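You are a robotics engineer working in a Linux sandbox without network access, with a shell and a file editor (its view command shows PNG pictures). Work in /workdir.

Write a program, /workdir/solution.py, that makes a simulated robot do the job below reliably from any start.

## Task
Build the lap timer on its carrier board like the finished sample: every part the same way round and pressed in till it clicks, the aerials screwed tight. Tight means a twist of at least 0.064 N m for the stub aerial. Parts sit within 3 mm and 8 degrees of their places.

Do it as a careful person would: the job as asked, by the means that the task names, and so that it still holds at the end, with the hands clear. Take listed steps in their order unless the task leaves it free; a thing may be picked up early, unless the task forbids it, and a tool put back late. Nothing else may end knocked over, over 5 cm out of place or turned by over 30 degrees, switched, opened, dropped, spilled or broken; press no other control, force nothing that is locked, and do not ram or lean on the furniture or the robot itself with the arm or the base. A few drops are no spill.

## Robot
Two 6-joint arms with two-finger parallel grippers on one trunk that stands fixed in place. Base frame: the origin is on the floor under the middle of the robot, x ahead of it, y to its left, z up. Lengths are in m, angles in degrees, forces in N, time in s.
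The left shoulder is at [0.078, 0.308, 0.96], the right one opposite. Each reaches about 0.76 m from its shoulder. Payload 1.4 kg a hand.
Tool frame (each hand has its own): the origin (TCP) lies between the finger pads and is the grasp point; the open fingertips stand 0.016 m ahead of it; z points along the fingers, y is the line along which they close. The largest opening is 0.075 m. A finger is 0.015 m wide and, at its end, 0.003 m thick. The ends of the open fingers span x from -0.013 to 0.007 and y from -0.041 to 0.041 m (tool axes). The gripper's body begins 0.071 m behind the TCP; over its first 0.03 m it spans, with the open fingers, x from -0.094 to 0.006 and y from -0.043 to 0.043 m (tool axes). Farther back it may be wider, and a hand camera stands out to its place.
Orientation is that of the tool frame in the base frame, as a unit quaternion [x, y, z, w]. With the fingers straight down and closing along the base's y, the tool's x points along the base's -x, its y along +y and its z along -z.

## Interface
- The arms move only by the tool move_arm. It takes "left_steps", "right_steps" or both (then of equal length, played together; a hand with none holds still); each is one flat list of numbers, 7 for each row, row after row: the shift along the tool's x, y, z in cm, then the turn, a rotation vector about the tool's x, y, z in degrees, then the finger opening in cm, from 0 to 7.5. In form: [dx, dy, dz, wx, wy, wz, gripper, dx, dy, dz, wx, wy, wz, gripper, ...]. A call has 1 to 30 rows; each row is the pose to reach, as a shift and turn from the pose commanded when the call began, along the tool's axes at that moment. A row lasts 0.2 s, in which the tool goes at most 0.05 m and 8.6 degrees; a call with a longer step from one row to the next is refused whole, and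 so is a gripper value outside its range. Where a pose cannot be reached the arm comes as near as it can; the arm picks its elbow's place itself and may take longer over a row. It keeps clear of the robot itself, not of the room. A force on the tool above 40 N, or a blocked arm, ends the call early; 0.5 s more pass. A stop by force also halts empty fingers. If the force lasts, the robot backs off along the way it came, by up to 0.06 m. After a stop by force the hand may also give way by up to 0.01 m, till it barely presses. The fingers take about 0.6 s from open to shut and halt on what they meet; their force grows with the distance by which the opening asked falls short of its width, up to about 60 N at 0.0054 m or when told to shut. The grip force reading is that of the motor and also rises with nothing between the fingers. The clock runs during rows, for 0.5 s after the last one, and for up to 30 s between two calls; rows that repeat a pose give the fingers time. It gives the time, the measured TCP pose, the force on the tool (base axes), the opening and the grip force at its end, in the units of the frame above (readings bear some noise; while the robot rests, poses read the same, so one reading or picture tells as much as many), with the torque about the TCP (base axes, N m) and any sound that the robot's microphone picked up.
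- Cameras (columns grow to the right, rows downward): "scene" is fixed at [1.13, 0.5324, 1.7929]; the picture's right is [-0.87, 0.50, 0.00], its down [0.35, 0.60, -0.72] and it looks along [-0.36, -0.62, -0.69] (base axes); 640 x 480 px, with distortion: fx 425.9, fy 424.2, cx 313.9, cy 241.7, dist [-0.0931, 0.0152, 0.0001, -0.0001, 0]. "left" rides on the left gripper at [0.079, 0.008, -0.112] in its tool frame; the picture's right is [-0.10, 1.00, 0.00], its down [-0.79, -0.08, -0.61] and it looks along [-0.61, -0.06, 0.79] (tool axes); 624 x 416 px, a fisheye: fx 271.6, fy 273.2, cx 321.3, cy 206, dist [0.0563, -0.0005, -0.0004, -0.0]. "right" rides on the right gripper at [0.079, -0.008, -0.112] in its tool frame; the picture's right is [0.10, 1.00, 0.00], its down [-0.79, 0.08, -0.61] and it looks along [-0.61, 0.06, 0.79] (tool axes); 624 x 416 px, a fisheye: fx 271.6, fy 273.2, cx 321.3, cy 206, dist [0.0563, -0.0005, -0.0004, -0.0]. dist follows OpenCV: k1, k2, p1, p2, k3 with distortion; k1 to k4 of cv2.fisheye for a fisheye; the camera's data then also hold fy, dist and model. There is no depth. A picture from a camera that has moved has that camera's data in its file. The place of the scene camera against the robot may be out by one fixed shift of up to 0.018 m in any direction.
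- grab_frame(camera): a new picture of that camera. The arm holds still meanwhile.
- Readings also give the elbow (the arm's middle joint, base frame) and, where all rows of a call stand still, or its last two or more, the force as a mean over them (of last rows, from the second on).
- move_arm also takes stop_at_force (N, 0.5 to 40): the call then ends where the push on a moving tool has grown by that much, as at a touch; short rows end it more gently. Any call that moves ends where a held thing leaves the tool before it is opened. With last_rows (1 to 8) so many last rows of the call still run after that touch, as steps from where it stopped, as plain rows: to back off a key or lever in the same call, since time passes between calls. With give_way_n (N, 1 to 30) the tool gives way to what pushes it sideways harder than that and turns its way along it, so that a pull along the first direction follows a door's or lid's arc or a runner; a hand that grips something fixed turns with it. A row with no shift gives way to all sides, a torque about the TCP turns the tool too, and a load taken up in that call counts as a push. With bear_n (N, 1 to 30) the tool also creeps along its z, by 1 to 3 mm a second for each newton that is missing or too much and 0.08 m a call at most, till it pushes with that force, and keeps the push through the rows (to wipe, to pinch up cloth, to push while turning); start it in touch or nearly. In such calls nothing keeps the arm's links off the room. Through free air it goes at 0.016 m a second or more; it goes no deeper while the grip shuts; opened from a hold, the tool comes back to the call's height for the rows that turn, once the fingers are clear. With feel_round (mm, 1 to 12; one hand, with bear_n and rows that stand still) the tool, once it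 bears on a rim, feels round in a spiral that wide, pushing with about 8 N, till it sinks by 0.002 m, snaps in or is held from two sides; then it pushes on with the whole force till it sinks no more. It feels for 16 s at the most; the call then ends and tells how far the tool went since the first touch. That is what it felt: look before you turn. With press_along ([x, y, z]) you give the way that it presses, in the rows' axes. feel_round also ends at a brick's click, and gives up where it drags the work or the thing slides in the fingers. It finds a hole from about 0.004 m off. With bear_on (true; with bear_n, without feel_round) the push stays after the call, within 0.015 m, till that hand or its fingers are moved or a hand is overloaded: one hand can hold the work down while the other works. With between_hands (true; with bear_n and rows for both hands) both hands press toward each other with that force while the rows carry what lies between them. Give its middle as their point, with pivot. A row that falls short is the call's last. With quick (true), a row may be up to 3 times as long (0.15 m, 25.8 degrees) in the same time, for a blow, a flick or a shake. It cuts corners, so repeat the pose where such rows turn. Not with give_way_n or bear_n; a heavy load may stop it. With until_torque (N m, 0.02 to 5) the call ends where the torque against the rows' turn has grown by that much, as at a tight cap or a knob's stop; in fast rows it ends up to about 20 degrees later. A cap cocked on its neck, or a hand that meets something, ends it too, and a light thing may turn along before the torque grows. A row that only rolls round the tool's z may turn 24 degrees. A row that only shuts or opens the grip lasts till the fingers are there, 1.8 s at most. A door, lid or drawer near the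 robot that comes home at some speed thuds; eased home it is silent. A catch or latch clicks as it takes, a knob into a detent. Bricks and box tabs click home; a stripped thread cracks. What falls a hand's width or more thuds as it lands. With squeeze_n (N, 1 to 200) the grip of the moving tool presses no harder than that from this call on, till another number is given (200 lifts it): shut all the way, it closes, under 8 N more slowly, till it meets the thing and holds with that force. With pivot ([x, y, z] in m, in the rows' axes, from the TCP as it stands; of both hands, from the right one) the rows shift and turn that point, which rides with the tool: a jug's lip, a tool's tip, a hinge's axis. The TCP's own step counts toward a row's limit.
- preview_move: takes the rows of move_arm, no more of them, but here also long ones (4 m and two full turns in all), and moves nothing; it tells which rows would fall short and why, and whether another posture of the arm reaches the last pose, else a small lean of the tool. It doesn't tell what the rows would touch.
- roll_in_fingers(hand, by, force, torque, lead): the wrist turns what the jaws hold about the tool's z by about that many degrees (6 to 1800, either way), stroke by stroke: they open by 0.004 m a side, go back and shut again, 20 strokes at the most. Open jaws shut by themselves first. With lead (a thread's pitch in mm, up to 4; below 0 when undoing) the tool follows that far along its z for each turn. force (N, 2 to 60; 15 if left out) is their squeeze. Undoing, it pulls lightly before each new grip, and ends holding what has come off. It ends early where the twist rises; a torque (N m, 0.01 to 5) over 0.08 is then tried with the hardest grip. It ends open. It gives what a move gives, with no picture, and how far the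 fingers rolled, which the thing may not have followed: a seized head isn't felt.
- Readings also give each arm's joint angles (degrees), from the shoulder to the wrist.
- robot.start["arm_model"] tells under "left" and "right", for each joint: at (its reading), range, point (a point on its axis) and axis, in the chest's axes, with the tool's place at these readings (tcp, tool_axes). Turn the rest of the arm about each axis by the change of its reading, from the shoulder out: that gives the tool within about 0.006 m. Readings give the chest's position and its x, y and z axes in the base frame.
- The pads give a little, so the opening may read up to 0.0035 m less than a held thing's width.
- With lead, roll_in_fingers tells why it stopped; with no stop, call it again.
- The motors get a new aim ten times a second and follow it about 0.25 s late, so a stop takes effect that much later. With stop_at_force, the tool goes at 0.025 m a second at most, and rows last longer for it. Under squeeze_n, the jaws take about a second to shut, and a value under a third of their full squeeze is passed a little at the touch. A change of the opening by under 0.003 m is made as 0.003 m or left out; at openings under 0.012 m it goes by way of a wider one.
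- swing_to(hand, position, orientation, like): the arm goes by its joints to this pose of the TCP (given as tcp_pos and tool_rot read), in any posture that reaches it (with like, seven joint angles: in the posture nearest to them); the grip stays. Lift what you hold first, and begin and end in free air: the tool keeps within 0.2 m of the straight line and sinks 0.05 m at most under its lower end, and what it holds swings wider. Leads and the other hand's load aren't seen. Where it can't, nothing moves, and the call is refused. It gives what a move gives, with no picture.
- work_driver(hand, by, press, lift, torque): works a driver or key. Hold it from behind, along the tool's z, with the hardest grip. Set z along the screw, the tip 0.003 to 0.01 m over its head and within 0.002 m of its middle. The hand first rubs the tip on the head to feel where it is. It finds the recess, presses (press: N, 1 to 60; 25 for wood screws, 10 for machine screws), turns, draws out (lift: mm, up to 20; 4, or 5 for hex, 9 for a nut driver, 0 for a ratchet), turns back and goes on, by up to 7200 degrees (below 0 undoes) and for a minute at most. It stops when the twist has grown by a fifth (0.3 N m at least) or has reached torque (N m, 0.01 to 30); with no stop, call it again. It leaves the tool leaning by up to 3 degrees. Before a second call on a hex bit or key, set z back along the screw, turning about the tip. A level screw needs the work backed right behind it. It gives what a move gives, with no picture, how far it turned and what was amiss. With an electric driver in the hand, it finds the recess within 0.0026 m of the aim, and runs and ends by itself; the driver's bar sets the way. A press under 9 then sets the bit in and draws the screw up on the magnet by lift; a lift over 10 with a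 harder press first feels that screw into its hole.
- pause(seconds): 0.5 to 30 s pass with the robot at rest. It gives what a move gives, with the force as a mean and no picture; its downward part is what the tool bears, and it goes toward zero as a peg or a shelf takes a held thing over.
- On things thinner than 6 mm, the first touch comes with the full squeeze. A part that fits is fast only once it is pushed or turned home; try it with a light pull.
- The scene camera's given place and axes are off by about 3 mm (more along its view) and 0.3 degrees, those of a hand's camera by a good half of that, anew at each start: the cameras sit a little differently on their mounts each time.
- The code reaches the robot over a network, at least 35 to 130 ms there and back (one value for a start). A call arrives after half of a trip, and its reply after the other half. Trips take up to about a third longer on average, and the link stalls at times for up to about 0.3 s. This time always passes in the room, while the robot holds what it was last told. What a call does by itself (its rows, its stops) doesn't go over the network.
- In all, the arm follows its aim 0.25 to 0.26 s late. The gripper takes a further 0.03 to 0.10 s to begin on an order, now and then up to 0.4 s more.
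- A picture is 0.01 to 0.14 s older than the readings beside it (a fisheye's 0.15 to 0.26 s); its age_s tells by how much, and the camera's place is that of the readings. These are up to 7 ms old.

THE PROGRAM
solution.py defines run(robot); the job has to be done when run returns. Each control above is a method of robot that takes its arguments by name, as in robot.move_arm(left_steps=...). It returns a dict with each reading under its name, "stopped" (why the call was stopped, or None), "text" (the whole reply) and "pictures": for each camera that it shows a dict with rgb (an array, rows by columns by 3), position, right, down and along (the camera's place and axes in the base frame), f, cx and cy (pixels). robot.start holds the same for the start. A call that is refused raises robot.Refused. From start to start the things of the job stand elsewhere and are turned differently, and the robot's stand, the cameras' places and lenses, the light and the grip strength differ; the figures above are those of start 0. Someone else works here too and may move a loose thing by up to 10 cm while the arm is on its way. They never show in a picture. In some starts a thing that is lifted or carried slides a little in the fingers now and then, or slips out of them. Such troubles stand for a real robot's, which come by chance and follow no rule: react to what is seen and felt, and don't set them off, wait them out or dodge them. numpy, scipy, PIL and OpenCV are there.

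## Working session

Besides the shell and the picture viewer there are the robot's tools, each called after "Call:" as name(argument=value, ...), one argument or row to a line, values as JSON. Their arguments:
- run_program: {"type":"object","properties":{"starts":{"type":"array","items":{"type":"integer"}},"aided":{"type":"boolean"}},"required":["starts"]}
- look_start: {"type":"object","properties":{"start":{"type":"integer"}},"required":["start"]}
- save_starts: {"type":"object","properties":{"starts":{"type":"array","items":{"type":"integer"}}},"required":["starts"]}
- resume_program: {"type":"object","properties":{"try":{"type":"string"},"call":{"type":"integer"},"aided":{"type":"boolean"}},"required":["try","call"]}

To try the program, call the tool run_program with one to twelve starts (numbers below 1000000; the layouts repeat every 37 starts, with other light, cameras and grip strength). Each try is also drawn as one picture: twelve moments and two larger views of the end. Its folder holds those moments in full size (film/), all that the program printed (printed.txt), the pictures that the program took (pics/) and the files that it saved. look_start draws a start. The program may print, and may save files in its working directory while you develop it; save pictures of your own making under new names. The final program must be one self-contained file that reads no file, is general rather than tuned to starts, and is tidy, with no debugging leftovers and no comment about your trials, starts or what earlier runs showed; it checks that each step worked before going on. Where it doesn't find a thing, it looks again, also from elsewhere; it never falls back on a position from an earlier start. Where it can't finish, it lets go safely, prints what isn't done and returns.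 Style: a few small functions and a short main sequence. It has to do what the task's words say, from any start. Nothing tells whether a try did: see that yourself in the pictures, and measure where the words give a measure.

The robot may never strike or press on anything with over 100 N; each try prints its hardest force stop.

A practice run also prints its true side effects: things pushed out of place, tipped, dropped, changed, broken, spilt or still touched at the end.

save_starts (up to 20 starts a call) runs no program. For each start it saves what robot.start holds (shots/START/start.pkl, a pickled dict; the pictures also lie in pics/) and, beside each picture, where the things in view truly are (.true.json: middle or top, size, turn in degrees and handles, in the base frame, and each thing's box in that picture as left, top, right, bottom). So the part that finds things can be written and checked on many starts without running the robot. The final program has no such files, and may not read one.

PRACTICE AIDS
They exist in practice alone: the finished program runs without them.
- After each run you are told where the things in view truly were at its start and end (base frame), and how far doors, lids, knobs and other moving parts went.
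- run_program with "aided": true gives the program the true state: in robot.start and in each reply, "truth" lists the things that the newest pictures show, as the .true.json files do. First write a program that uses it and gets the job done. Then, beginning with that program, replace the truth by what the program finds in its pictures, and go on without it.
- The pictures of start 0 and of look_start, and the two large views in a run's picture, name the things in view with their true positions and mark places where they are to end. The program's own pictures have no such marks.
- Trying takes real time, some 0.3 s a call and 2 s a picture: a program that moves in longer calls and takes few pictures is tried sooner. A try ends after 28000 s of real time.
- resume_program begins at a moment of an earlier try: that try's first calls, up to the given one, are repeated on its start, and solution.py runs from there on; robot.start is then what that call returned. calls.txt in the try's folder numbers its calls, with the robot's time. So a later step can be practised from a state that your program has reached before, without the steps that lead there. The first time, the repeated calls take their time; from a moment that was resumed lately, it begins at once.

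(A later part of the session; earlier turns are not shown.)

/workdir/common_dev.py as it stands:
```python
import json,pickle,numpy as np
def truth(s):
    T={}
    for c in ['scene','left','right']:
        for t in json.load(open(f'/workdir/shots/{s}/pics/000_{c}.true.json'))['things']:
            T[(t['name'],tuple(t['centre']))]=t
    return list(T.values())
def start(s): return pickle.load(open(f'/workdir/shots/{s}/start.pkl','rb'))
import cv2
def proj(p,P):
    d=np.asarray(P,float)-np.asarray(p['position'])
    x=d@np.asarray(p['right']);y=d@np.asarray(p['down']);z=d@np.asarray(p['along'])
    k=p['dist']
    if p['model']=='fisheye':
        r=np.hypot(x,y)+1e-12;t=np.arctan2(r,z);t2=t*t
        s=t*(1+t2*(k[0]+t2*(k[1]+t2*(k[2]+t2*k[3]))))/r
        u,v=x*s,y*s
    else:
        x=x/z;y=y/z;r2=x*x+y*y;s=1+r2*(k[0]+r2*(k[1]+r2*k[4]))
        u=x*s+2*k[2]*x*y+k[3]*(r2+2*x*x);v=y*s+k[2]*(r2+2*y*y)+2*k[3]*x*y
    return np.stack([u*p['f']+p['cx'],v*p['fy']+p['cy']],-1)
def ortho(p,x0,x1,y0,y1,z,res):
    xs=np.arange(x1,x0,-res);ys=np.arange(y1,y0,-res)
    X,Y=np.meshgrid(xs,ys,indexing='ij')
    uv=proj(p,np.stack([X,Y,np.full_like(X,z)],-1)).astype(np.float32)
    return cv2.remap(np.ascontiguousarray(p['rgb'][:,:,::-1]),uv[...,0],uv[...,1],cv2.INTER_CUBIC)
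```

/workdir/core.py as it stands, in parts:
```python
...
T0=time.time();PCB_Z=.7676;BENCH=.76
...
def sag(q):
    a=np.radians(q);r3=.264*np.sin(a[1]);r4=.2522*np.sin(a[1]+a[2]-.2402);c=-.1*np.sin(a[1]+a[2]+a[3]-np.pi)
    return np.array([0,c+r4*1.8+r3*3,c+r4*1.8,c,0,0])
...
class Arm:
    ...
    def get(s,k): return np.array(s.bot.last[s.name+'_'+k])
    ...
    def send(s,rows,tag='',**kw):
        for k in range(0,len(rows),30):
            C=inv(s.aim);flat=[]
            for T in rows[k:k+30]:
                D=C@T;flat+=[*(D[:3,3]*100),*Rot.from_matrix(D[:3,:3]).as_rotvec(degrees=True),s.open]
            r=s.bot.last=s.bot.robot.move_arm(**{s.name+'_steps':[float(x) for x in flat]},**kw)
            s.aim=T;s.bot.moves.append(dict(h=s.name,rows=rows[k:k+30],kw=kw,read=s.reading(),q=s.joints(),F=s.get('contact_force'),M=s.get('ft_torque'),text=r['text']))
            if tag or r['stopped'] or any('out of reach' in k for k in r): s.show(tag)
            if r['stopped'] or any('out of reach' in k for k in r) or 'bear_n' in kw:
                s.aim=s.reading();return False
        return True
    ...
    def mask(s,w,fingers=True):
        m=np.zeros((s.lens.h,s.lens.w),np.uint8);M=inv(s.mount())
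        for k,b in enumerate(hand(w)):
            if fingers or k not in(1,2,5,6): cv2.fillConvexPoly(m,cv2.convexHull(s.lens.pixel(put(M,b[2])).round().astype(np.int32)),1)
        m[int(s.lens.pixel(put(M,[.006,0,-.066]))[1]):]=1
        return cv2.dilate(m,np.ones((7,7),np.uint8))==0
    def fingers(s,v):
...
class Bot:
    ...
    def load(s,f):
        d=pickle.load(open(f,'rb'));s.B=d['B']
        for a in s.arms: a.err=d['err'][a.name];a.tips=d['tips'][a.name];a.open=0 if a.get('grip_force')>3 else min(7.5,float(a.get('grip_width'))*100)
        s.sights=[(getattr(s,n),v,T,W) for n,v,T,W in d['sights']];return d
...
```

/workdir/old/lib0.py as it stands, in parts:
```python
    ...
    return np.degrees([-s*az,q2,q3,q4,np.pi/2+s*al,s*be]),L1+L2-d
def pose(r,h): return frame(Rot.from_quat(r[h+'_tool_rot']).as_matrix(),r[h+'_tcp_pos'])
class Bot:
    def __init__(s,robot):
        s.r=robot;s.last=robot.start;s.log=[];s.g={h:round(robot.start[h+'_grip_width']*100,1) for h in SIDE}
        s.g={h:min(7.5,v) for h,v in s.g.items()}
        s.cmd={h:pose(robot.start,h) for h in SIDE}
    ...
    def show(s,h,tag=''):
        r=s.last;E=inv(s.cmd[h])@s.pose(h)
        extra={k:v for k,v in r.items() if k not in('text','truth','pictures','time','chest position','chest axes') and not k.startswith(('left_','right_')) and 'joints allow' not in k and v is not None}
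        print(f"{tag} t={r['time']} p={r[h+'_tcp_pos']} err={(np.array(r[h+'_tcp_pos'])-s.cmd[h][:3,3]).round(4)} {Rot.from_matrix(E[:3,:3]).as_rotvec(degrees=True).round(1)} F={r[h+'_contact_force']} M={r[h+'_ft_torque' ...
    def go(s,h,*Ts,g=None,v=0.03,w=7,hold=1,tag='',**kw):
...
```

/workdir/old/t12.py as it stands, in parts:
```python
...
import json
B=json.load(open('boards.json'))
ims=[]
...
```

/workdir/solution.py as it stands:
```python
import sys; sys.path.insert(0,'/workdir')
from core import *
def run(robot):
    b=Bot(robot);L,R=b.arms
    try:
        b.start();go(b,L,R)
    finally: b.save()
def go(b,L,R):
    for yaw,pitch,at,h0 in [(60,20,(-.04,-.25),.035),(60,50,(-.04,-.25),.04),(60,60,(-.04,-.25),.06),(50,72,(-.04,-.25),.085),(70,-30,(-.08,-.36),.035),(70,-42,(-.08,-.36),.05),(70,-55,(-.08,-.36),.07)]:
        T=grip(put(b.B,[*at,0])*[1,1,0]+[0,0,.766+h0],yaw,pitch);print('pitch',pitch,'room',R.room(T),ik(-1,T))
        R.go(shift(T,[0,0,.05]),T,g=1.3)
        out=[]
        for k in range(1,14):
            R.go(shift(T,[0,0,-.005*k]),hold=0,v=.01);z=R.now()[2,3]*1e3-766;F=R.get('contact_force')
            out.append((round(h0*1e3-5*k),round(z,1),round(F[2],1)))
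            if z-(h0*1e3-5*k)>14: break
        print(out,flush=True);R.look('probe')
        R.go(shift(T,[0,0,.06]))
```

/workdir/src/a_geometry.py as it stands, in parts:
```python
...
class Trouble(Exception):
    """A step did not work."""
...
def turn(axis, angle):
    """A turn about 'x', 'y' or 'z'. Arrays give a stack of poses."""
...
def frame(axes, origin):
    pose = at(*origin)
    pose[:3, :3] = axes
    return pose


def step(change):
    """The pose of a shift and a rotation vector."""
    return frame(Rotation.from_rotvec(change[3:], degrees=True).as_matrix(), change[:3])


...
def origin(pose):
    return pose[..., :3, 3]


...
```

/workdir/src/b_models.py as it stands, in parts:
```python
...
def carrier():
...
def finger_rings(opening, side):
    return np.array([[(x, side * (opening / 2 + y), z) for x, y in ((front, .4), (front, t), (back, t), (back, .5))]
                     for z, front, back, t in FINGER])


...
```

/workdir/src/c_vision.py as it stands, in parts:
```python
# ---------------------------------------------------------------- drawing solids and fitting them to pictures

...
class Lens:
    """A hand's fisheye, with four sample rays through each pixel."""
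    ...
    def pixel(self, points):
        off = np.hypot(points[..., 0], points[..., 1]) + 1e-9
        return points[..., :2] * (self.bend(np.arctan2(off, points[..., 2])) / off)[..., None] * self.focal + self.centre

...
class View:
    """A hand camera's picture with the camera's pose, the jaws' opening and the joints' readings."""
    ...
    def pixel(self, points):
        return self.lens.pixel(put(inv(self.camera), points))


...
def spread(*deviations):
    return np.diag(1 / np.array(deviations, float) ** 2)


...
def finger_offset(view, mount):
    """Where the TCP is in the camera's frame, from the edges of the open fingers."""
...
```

```bash
cd /workdir; cat > src/e_arm.py <<'E'
# ---------------------------------------------------------------- the arms

DOWN = turn('y', 180)
WRIST = np.array([-44, 0, -166.3])
UPPER_ARM, FOREARM, ELBOW_KINK = 264.0, np.hypot(245, 60), np.degrees(np.arctan2(60, 245))
LIMITS = np.array([(-100, 75), (-60, 117), (ELBOW_KINK + 5, 170), (-87.5, 87.5), (3, 177), (-117.5, 117.5)]).T
STIFFNESS = np.array([80, 80, 80, 10, 10, 10]) * 1e3  # N mm per radian
PARKED = np.array([-50, 5, 100, 70, 90, 0.])
TRAVEL_HEIGHT = 75

# Unknowns of an arm: six joint offsets, the camera's shift and turn on its mount, three joints' sag.
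ERROR_SPREAD = np.r_[[2] * 6, 1.2, 1.2, 1.7, [.15] * 3, .4, .7, 2]
USUAL_SAG = np.array([0, 1.8, 7.5])


def forward(side, joints):
    q = np.moveaxis(joints, -1, 0)
    return (at(60, 300 * side, 960) @ turn('z', -side * q[0]) @ at(20) @ turn('y', q[1]) @ at(z=UPPER_ARM)
            @ turn('y', q[2] - 90) @ at(245, 0, 60) @ turn('y', q[3] - 90) @ at(z=-74)
            @ turn('x', side * (q[4] - 90)) @ turn('z', side * q[5]) @ DOWN @ at(*-WRIST))


def inverse(side, pose, straightest=0.0):
    """The joints for a pose in the base frame, and how much farther the arm could stretch."""
    x, y, z = np.moveaxis(origin(pose) + pose[..., :3, :3] @ WRIST - [60, 300 * side, 960], -1, 0)
    heading = np.degrees(np.arctan2(y, x))
    hand = turn('z', -heading) @ pose @ DOWN
    pitch = np.arctan2(hand[..., 0, 2], hand[..., 2, 2])
    lean, roll = -np.arcsin(np.clip(hand[..., 1, 2], -1, 1)), np.arctan2(hand[..., 1, 0], hand[..., 1, 1])
    out, up = np.hypot(x, y) - 20 + 74 * np.sin(pitch), z + 74 * np.cos(pitch)
    cosine = (out ** 2 + up ** 2 - UPPER_ARM ** 2 - FOREARM ** 2) / (2 * UPPER_ARM * FOREARM)
    bend = np.arccos(np.clip(cosine, -1, np.cos(np.radians(straightest))))
    shoulder = np.degrees(np.arctan2(out, up) - np.arctan2(FOREARM * np.sin(bend), UPPER_ARM + FOREARM * np.cos(bend)))
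    elbow = np.degrees(bend) + ELBOW_KINK
    joints = np.stack([-side * heading, shoulder, elbow, np.degrees(pitch) - shoulder - elbow + 180,
                       90 + side * np.degrees(lean), side * np.degrees(roll)], -1)
    return joints, UPPER_ARM + FOREARM - np.hypot(out, up)


def misreading(joints, errors):
    """By how much the joints truly stand off their readings."""
    upper, fore, hand = np.moveaxis(np.radians(np.cumsum(joints[..., 1:4], -1)), -1, 0)
    wrist_load = .1 * np.sin(hand)
    elbow_load = wrist_load + .454 * np.sin(fore - np.radians(ELBOW_KINK))
    loads = np.stack([elbow_load + .792 * np.sin(upper), elbow_load, wrist_load], -1)
    offsets = errors[:6] + np.zeros_like(joints)
    offsets[..., 1:4] += (USUAL_SAG + errors[12:]) * loads
    return offsets


def pointing(point, yaw=0.0, pitch=0.0):
    """A hand pose with level jaws: straight down, leant forward by pitch, then turned by yaw."""
    return at(*point) @ turn('z', yaw) @ turn('y', -np.asarray(pitch)) @ DOWN


def hull_points(opening):
    """Points all over the hand's surface and its camera."""
    points = [(x, y, z) for x, z in ((95, -96), (97, -130), (60, -96), (8, -71), (20, -150), (-50, -150))
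              for y in (-24, -12, 0, 12, 24)]
    depths = np.r_[16, 13, 9, 4, -4, -13, -25, -38, -48, -71]
    for side in (1, -1):
        rings = finger_rings(opening, side).reshape(len(FINGER), -1)
        rings = np.stack([np.interp(-depths, -FINGER[:, 0], column) for column in rings.T], 1).reshape(-1, 4, 3)
        points += [*rings.reshape(-1, 3), *(rings[:, 1] + rings[:, 2]) / 2, *(rings[:2, 0] + rings[:2, 3]) / 2]
    return np.array(points, float)


class Arm:
    """One arm with its camera. It is moved by true poses; what it is told makes up for its known errors."""

    def __init__(self, rig, name, side):
        self.rig, self.name, self.side = rig, name, side
        self.lens = Lens(rig.robot.start['pictures'][name])
        self.errors = np.zeros(len(ERROR_SPREAD))
        self.tcp_sightings = []
        self.opening = 75.0
        self.load = np.zeros((0, 3))
        self.note(rig.robot.start)
        self.aim = self.joints

    def note(self, reply):
        axes = Rotation.from_quat(reply[self.name + '_tool_rot']).as_matrix()
        self.joints = inverse(self.side, frame(axes, np.multiply(reply[self.name + '_tcp_pos'], 1e3)))[0]
        self.width = reply[self.name + '_grip_width'] * 1e3
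        self.force = np.array(reply[self.name + '_contact_force'])
        self.torque = np.array(reply[self.name + '_ft_torque'])

    def mount(self, errors):
        nominal = at(78.9, 7.7 * self.side, -112.3) @ turn('z', 90 + 5.6 * self.side) @ turn('x', -37.75)
        return nominal @ step(errors[6:12])

    def pose_at(self, joints):
        return self.rig.base @ forward(self.side, joints + misreading(joints, self.errors))

    @property
    def pose(self):
        return self.pose_at(self.joints)

    def solve(self, pose):
        """The joints to tell for a pose, or for the nearest one within reach."""
        joints = inverse(self.side, inv(self.rig.base) @ pose, 5)[0]
        return np.clip(joints - misreading(joints - misreading(joints, self.errors), self.errors), *LIMITS)

    def slack(self, poses):
        """How far poses are from the arm's limits, in degrees, with 2 mm of reach counted as one."""
        joints, stretch = inverse(self.side, inv(self.rig.base) @ poses)
        joints = joints - misreading(joints, self.errors)
        return np.minimum(np.minimum(joints - LIMITS[0], LIMITS[1] - joints).min(-1), stretch / 2)

    def play(self, path, stride=40.0, swing=8.0, rest=1, **options):
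        """Moves along a dense path of joints, by so many mm and degrees a row. Gives the sounds heard."""
        path = np.vstack([self.aim, path])
        poses = forward(self.side, path)
        steps = gap(poses[:-1], poses[1:])
        effort = np.r_[0, np.cumsum(np.maximum(norm(steps[:, :3], axis=1) / stride, norm(steps[:, 3:], axis=1) / swing))]
        marks = np.r_[np.linspace(0, effort[-1], int(effort[-1]) + 2)[1:], [effort[-1]] * rest]
        rows = np.stack([np.interp(marks, effort, column) for column in path.T], 1)
        heard = ''
        for chunk in np.array_split(rows, len(rows) // 30 + 1):
            steps = gap(forward(self.side, self.aim), forward(self.side, chunk))
            steps = np.c_[steps[:, :3] / 10, steps[:, 3:], np.full(len(chunk), self.opening / 10)]
            reply = self.rig.robot.move_arm(**{self.name + '_steps': steps.ravel().tolist()}, **options)
            self.note(reply)
            self.aim, self.stopped = chunk[-1], reply['stopped'] or any('out of reach' in key for key in reply)
            heard += str(reply.get('heard') or '')
            if self.stopped:
                self.aim = np.clip(self.joints, *LIMITS)
                break
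        return heard

    def line(self, start, end):
        change = gap(start, end)
        shares = np.linspace(0, 1, 13)[1:]
        return self.solve(np.array([start @ step(change * share) for share in shares]))

    def go(self, *poses, **options):
        """Moves through the poses in straight lines."""
        poses = [self.pose_at(self.aim), *poses]
        return self.play(np.vstack([self.line(a, b) for a, b in zip(poses, poses[1:])]), **options)

    def nudge(self, shift, **options):
        return self.go(at(*shift) @ self.pose_at(self.aim), **options)

    def settle(self, pose, tolerance):
        """Makes up for the joints' lag behind their command. Gives the shift that is left."""
        for _ in range(4):
            miss = origin(pose) - origin(self.pose)
            if (np.abs(miss) < tolerance).all():
                break
            self.nudge(miss * .8 * (np.abs(miss) > np.divide(tolerance, 2)), rest=0)
        return origin(pose) - origin(self.pose)

    def raised(self, poses):
        """The poses, lifted till the hand and its load clear all that stands on the bench."""
        points = np.r_[hull_points(self.opening), self.load]
        lowest = (poses[..., 2, :3] @ points.T).min(-1) + poses[..., 2, 3]
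        return at(z=np.maximum(TRAVEL_HEIGHT - lowest, 0)) @ poses

    def travel(self, pose, **options):
        """Goes up, across by the joints and down to a pose."""
        start = self.pose_at(self.aim)
        up, over = self.raised(start), self.raised(pose)
        across = self.pose_at(np.linspace(self.solve(up), self.solve(over), 25))
        self.play(np.vstack([self.line(start, up), self.solve(self.raised(across)), self.line(over, pose)]), **options)
        if self.stopped:
            self.recover()
            raise Trouble('the %s arm was stopped on its way' % self.name)

    def recover(self):
        """Lifts the hand clear and renews the command, which is not known after a stop."""
        self.go(self.raised(self.pose))
        self.renew()

    def renew(self):
        pose = forward(self.side, self.aim)
        try:
            self.note(self.rig.robot.swing_to(
                hand=self.name, position=(origin(pose) / 1e3).tolist(), like=np.insert(self.aim, 2, 0).tolist(),
                orientation=Rotation.from_matrix(pose[:3, :3]).as_quat().tolist()))
        except self.rig.robot.Refused:
            pass

    def park(self):
        if np.abs(self.aim - PARKED).max() > 3:
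            self.travel(self.pose_at(PARKED), stride=48, rest=0)

    def grip(self, opening, **options):
        self.opening = opening
        return self.play(self.aim, **options)

    def pressing(self, joints, point, force, twist=0.0):
        """The command with which the soft joints, held at these angles, push straight down on a point."""
        changes = self.pose_at(joints + np.eye(6) * 1e-3) @ inv(self.pose_at(joints))
        sinking, turning = point[2] - changes[:, 2] @ np.r_[point, 1], changes[:, 1, 0]
        torques = (sinking * force + turning * twist * 1e3) / np.radians(1e-3)
        return np.clip(joints + np.degrees(torques / STIFFNESS), LIMITS[0] - [0, 0, 4, 0, 0, 0], LIMITS[1])

    def look(self):
        picture = self.rig.robot.grab_frame(camera=self.name)['pictures'][self.name]
        left, _, right = np.linalg.svd(np.stack([picture['right'], picture['down'], picture['along']], 1))
        camera = frame(left @ right, np.multiply(picture['position'], 1e3))
        self.joints = inverse(self.side, camera @ inv(self.mount(np.zeros(12))))[0]
        mount = self.mount(self.errors)
        return View(picture['rgb'], self.lens, self.pose @ mount, mount, self.width, self.joints)

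    def viewpoint(self, point, distance, yaws=(0, 20, -20), steepest=-10):
        """An easy pose from which the point shows well clear of the fingers."""
        shoulder = put(self.rig.base, [60, 300 * self.side, 960])
        heading = np.degrees(np.arctan2(*(point - shoulder)[1::-1]))
        pitch, yaw = (a.ravel() for a in np.meshgrid(np.arange(steepest, 56, 4), yaws))
        mount = self.mount(self.errors)
        poses = pointing(point, heading + yaw, pitch) @ at(*-put(mount @ turn('x', 19), [0, 0, distance]))
        return poses[np.argmin(pitch + np.abs(yaw) / 5 + 9 * np.maximum(8 - self.slack(poses), 0))]


def locate_carrier(picture):
    """The base frame in the carrier's, roughly, from the green board and the pink mat in the scene picture."""
    xs, ys = np.arange(200, 900, 2), np.arange(-800, 600, 2)
    ground = np.stack(np.broadcast_arrays(xs[:, None], ys, CARRIER_HEIGHT), -1) / 1e3 - picture['position']
    seen = ground.reshape(-1, 3) @ np.stack([picture['right'], picture['down'], picture['along']], 1)
    matrix = np.array([[picture['f'], 0, picture['cx']], [0, picture['fy'], picture['cy']], [0, 0, 1]])
    pixels = cv2.projectPoints(seen, np.zeros(3), np.zeros(3), matrix, np.array(picture['dist'], float))[0]
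    top = cv2.remap(picture['rgb'], pixels.reshape(len(xs), len(ys), 2).astype(F32), None, cv2.INTER_LINEAR) + F32(8)
    red, green, blue = np.moveaxis(top, -1, 0)

    def count(mask, length, width):
        return cv2.boxFilter(mask.astype(F32), -1, (width // 2, length // 2), normalize=False)

    board, mat = (green > 1.12 * blue) & (green > 1.02 * red), (red > 1.15 * green) & (blue > green)
    score = 2 * count(board, 140, 220) - count(board, 170, 250) + np.roll(count(mat, 126, 280), (36, 144), (0, 1)) / 2
    row, column = np.unravel_index(score.argmax(), score.shape)
    return at(-xs[row], -ys[column], -CARRIER_HEIGHT)


class Rig:
    """Both arms and where the robot stands against the carrier."""

    def __init__(self, robot):
        self.robot = robot
        self.base = locate_carrier(robot.start['pictures']['scene'])
        self.arms = Arm(self, 'right', -1), Arm(self, 'left', 1)
        self.sightings = {arm: [] for arm in self.arms}

    def use(self, arm):
        for other in self.arms:
            if other is not arm:
                other.park()

    def learn(self, arm, view, information):
        """Fits the robot's stand and the arms' errors to all the camera poses that the carrier has shown."""
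        weights = np.linalg.cholesky(inv(inv(information + np.eye(6) * 1e-4) + inv(spread(.6, .6, .6, .2, .2, .2)))).T
        self.sightings[arm].append((view.joints, inv(view.camera), weights))

        def unpack(x):
            return turn('z', x[2]) @ at(x[0], x[1], -CARRIER_HEIGHT), np.split(x[3:], 2)

        def misses(x):
            (base, both), terms = unpack(x), [x[2:3]]
            for a, errors in zip(self.arms, both):
                terms.append(errors / ERROR_SPREAD)
                if self.sightings[a]:
                    joints, boards, trust = map(np.array, zip(*self.sightings[a]))
                    cameras = base @ forward(a.side, joints + misreading(joints, errors)) @ a.mount(errors)
                    terms.append((trust @ gap(np.eye(4), cameras @ boards)[..., None]).ravel())
                    terms.append((origin(inv(a.mount(errors))) - np.median(a.tcp_sightings, 0)) / [.15, .3, .8])
            return np.concatenate(terms)

        yaw = gap(np.eye(4), self.base)[5]
        x = np.r_[origin(turn('z', -yaw) @ self.base)[:2], yaw, self.arms[0].errors, self.arms[1].errors]
        x = least_squares(misses, x, loss='soft_l1', f_scale=2, max_nfev=8).x
        self.base, (self.arms[0].errors, self.arms[1].errors) = unpack(x)

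    def calibrate(self, arm):
        """Looks at the carrier from several sides to learn the arm's errors."""
        self.use(arm)
        for y, distance, yaws, steepest in ((20, 250, [0], 5), (0, 200, [-45, -30], 10), (40, 190, [40, 25], 20),
                                            (30, 185, [0], 42), (50, 220, [-20, 20], -10)):
            arm.travel(arm.viewpoint(np.array([-10, y * arm.side, 0]), distance, np.multiply(yaws, arm.side), steepest))
            view = arm.look()
            arm.tcp_sightings.append(finger_offset(view, arm.mount(np.zeros(12))))
            information = register(view, CARRIER, reaches=(12,) if self.sightings[arm] else (50, 12))
            if information is not None:
                self.learn(arm, view, information)
        if len(self.sightings[arm]) < 2:
            raise Trouble('the %s hand did not find the carrier board' % arm.name)


E
cat > build.py <<'E'
"""build.py [extra dev file ...]: concatenates src/*.py (+ dev files) into solution.py; lib.py = src only"""
import sys,glob
src=''.join(open(f).read() for f in sorted(glob.glob('/workdir/src/*.py')))
src=src.rstrip('\n')+'\n'
open('/workdir/lib.py','w').write(src)
open('/workdir/solution.py','w').write(src+''.join('\n\n'+open(f).read() for f in sys.argv[1:]))
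E
mkdir -p dev; cat > dev/hooks.py <<'E'
import pickle,time,sys
np.set_printoptions(precision=2,suppress=True,linewidth=170,legacy='1.25')
LOG=dict(views=[],moves=[]);T0=time.time()
class Proxy:
    def __init__(s,r): s.r=r;s.start=r.start;s.Refused=r.Refused;s.n=0;s.last=r.start;s.truth=None
    def __getattr__(s,k):
        f=getattr(s.r,k)
        def g(**kw):
            s.n+=1;r=f(**kw)
            if 'time' in r: s.last=r
            if r.get('truth'): s.truth=r['truth']
            ex={a:b for a,b in r.items() if ('out of reach' in a or a in('stopped','heard')) and b}
            if ex: say('   <%s>'%k,ex)
            return r
        return g
PX=[None]
def say(*a): print('[%d %.0fs %.0f/%.0f]'%(PX[0].n,PX[0].last['time'],time.time()-T0,time.process_time()),*a,flush=True)
_look=Arm.look
def look(s):
    v=_look(s);LOG['views'].append(dict(n=PX[0].n,arm=s.name,view=v,cam0=v.camera,truth=PX[0].truth,base=s.rig.base,tag=sys._getframe(1).f_code.co_name));return v
Arm.look=look
def dump(rig,**more):
    V=[dict({k:x for k,x in d.items() if k!='view'},camera=d['view'].camera,mount=d['view'].mount,opening=d['view'].opening,joints=d['view'].joints) for d in LOG['views']]
    pickle.dump(dict(views=V,base=rig.base,errors={a.name:a.errors for a in rig.arms},tcp={a.name:a.tcp_sightings for a in rig.arms},sightings={a.name:rig.sightings[a] for a in rig.arms},**more),open('log.pkl','wb'))
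_reg=register
def register(view,*a,**k):
    c=view.camera;r=_reg(view,*a,**k)
    if VERBOSE: say('register',None if r is None else gap(c,view.camera))
    return r
VERBOSE=True
E
cat > dev/survey.py <<'E'
def run(robot):
    robot=PX[0]=Proxy(robot);rig=Rig(robot)
    try:
        for arm,pts in zip(rig.arms,([(-10,-170),(-90,-90),(-90,-230),(-90,-370),(-70,-510)],[(-110,30),(-90,160),(-80,290),(20,220)])):
            rig.calibrate(arm);say(arm.name,arm.errors,gap(np.eye(4),inv(rig.base)))
            for p in pts:
                T=arm.viewpoint(np.array([*p,0.]),250);arm.travel(T);v=arm.look();register(v,CARRIER)
            for p in pts[-2:]:
                T=arm.viewpoint(np.array([*p,0.]),170,steepest=15);arm.travel(T);v=arm.look();register(v,CARRIER)
    finally: dump(rig)
E
python build.py dev/hooks.py dev/survey.py; cat > t1.py <<'E'
from lib import *
import common_dev,json
B=json.load(open('boards.json'))
print([np.round(origin(inv(locate_carrier(common_dev.start(s)['pictures']['scene'])))[:2]-np.multiply(B[str(s)],1e3)).tolist() for s in range(37)])
class R:
    start=common_dev.start(14);Refused=ValueError
r=Rig(R);a=r.arms[0];print(a.joints,R.start['right_joint angles']);q=np.array([10,40,70,30,80,20.]);print(a.solve(a.pose_at(q)))
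for p in[(-10,-20),(-90,-510),(-10,-170)]:
    T=a.viewpoint(np.array([*p,0.]),250);print(origin(T),a.slack(T),a.solve(T),a.lens.pixel(put(inv(T@a.mount(a.errors)),[*p,0])))
E
python t1.py
```

```text
[[-2.0, -2.0], [-2.0, -2.0], [-2.0, -4.0], [-4.0, -0.0], [-2.0, 2.0], [-2.0, -4.0], [0.0, 2.0], [0.0, 2.0], [-4.0, -2.0], [-2.0, 4.0], [-4.0, 0.0], [-4.0, -4.0], [-4.0, -2.0], [0.0, -4.0], [-4.0, -4.0], [0.0, -6.0], [-2.0, 2.0], [-4.0, 2.0], [-4.0, 2.0], [-2.0, 4.0], [0.0, 0.0], [-4.0, -2.0], [-4.0, -2.0], [-4.0, 2.0], [-2.0, 2.0], [-4.0, -6.0], [-2.0, -2.0], [-4.0, -2.0], [-2.0, -2.0], [-2.0, 4.0], [-2.0, 2.0], [-4.0, 0.0], [-4.0, -2.0], [-6.0, 2.0], [-4.0, -4.0], [-2.0, -4.0], [-4.0, -2.0]]
[28.70464733 12.35441721 81.70115147 85.88018328 89.64337206 28.59025576] [28.8, 12.4, 0.0, 81.6, 85.9, 89.7, 28.6]
[10.         40.         70.00005407 30.00019314 80.         20.        ]
[-71.87387478 -53.73788294 102.55736243] 9.739246321205627 [ 2.84719597e+01  5.89288291e+01  4.44266306e+01  4.12894608e+01
  8.99915856e+01 -1.24749015e-02] [321.3        114.84314961]
[-119.53576672 -500.1098884   120.47596396] 8.909402539334906 [-1.87900317e+01  5.50776914e+01  4.31039963e+01  6.67636614e+01
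  8.99961151e+01 -1.55815834e-02] [321.3        114.84314961]
[ -63.32620917 -185.43551896  111.3673825 ] 11.598425033534625 [ 1.59814406e+01  5.49298788e+01  4.73530306e+01  5.04747024e+01
  8.99931630e+01 -1.40179186e-02] [321.3        114.84314961]
```

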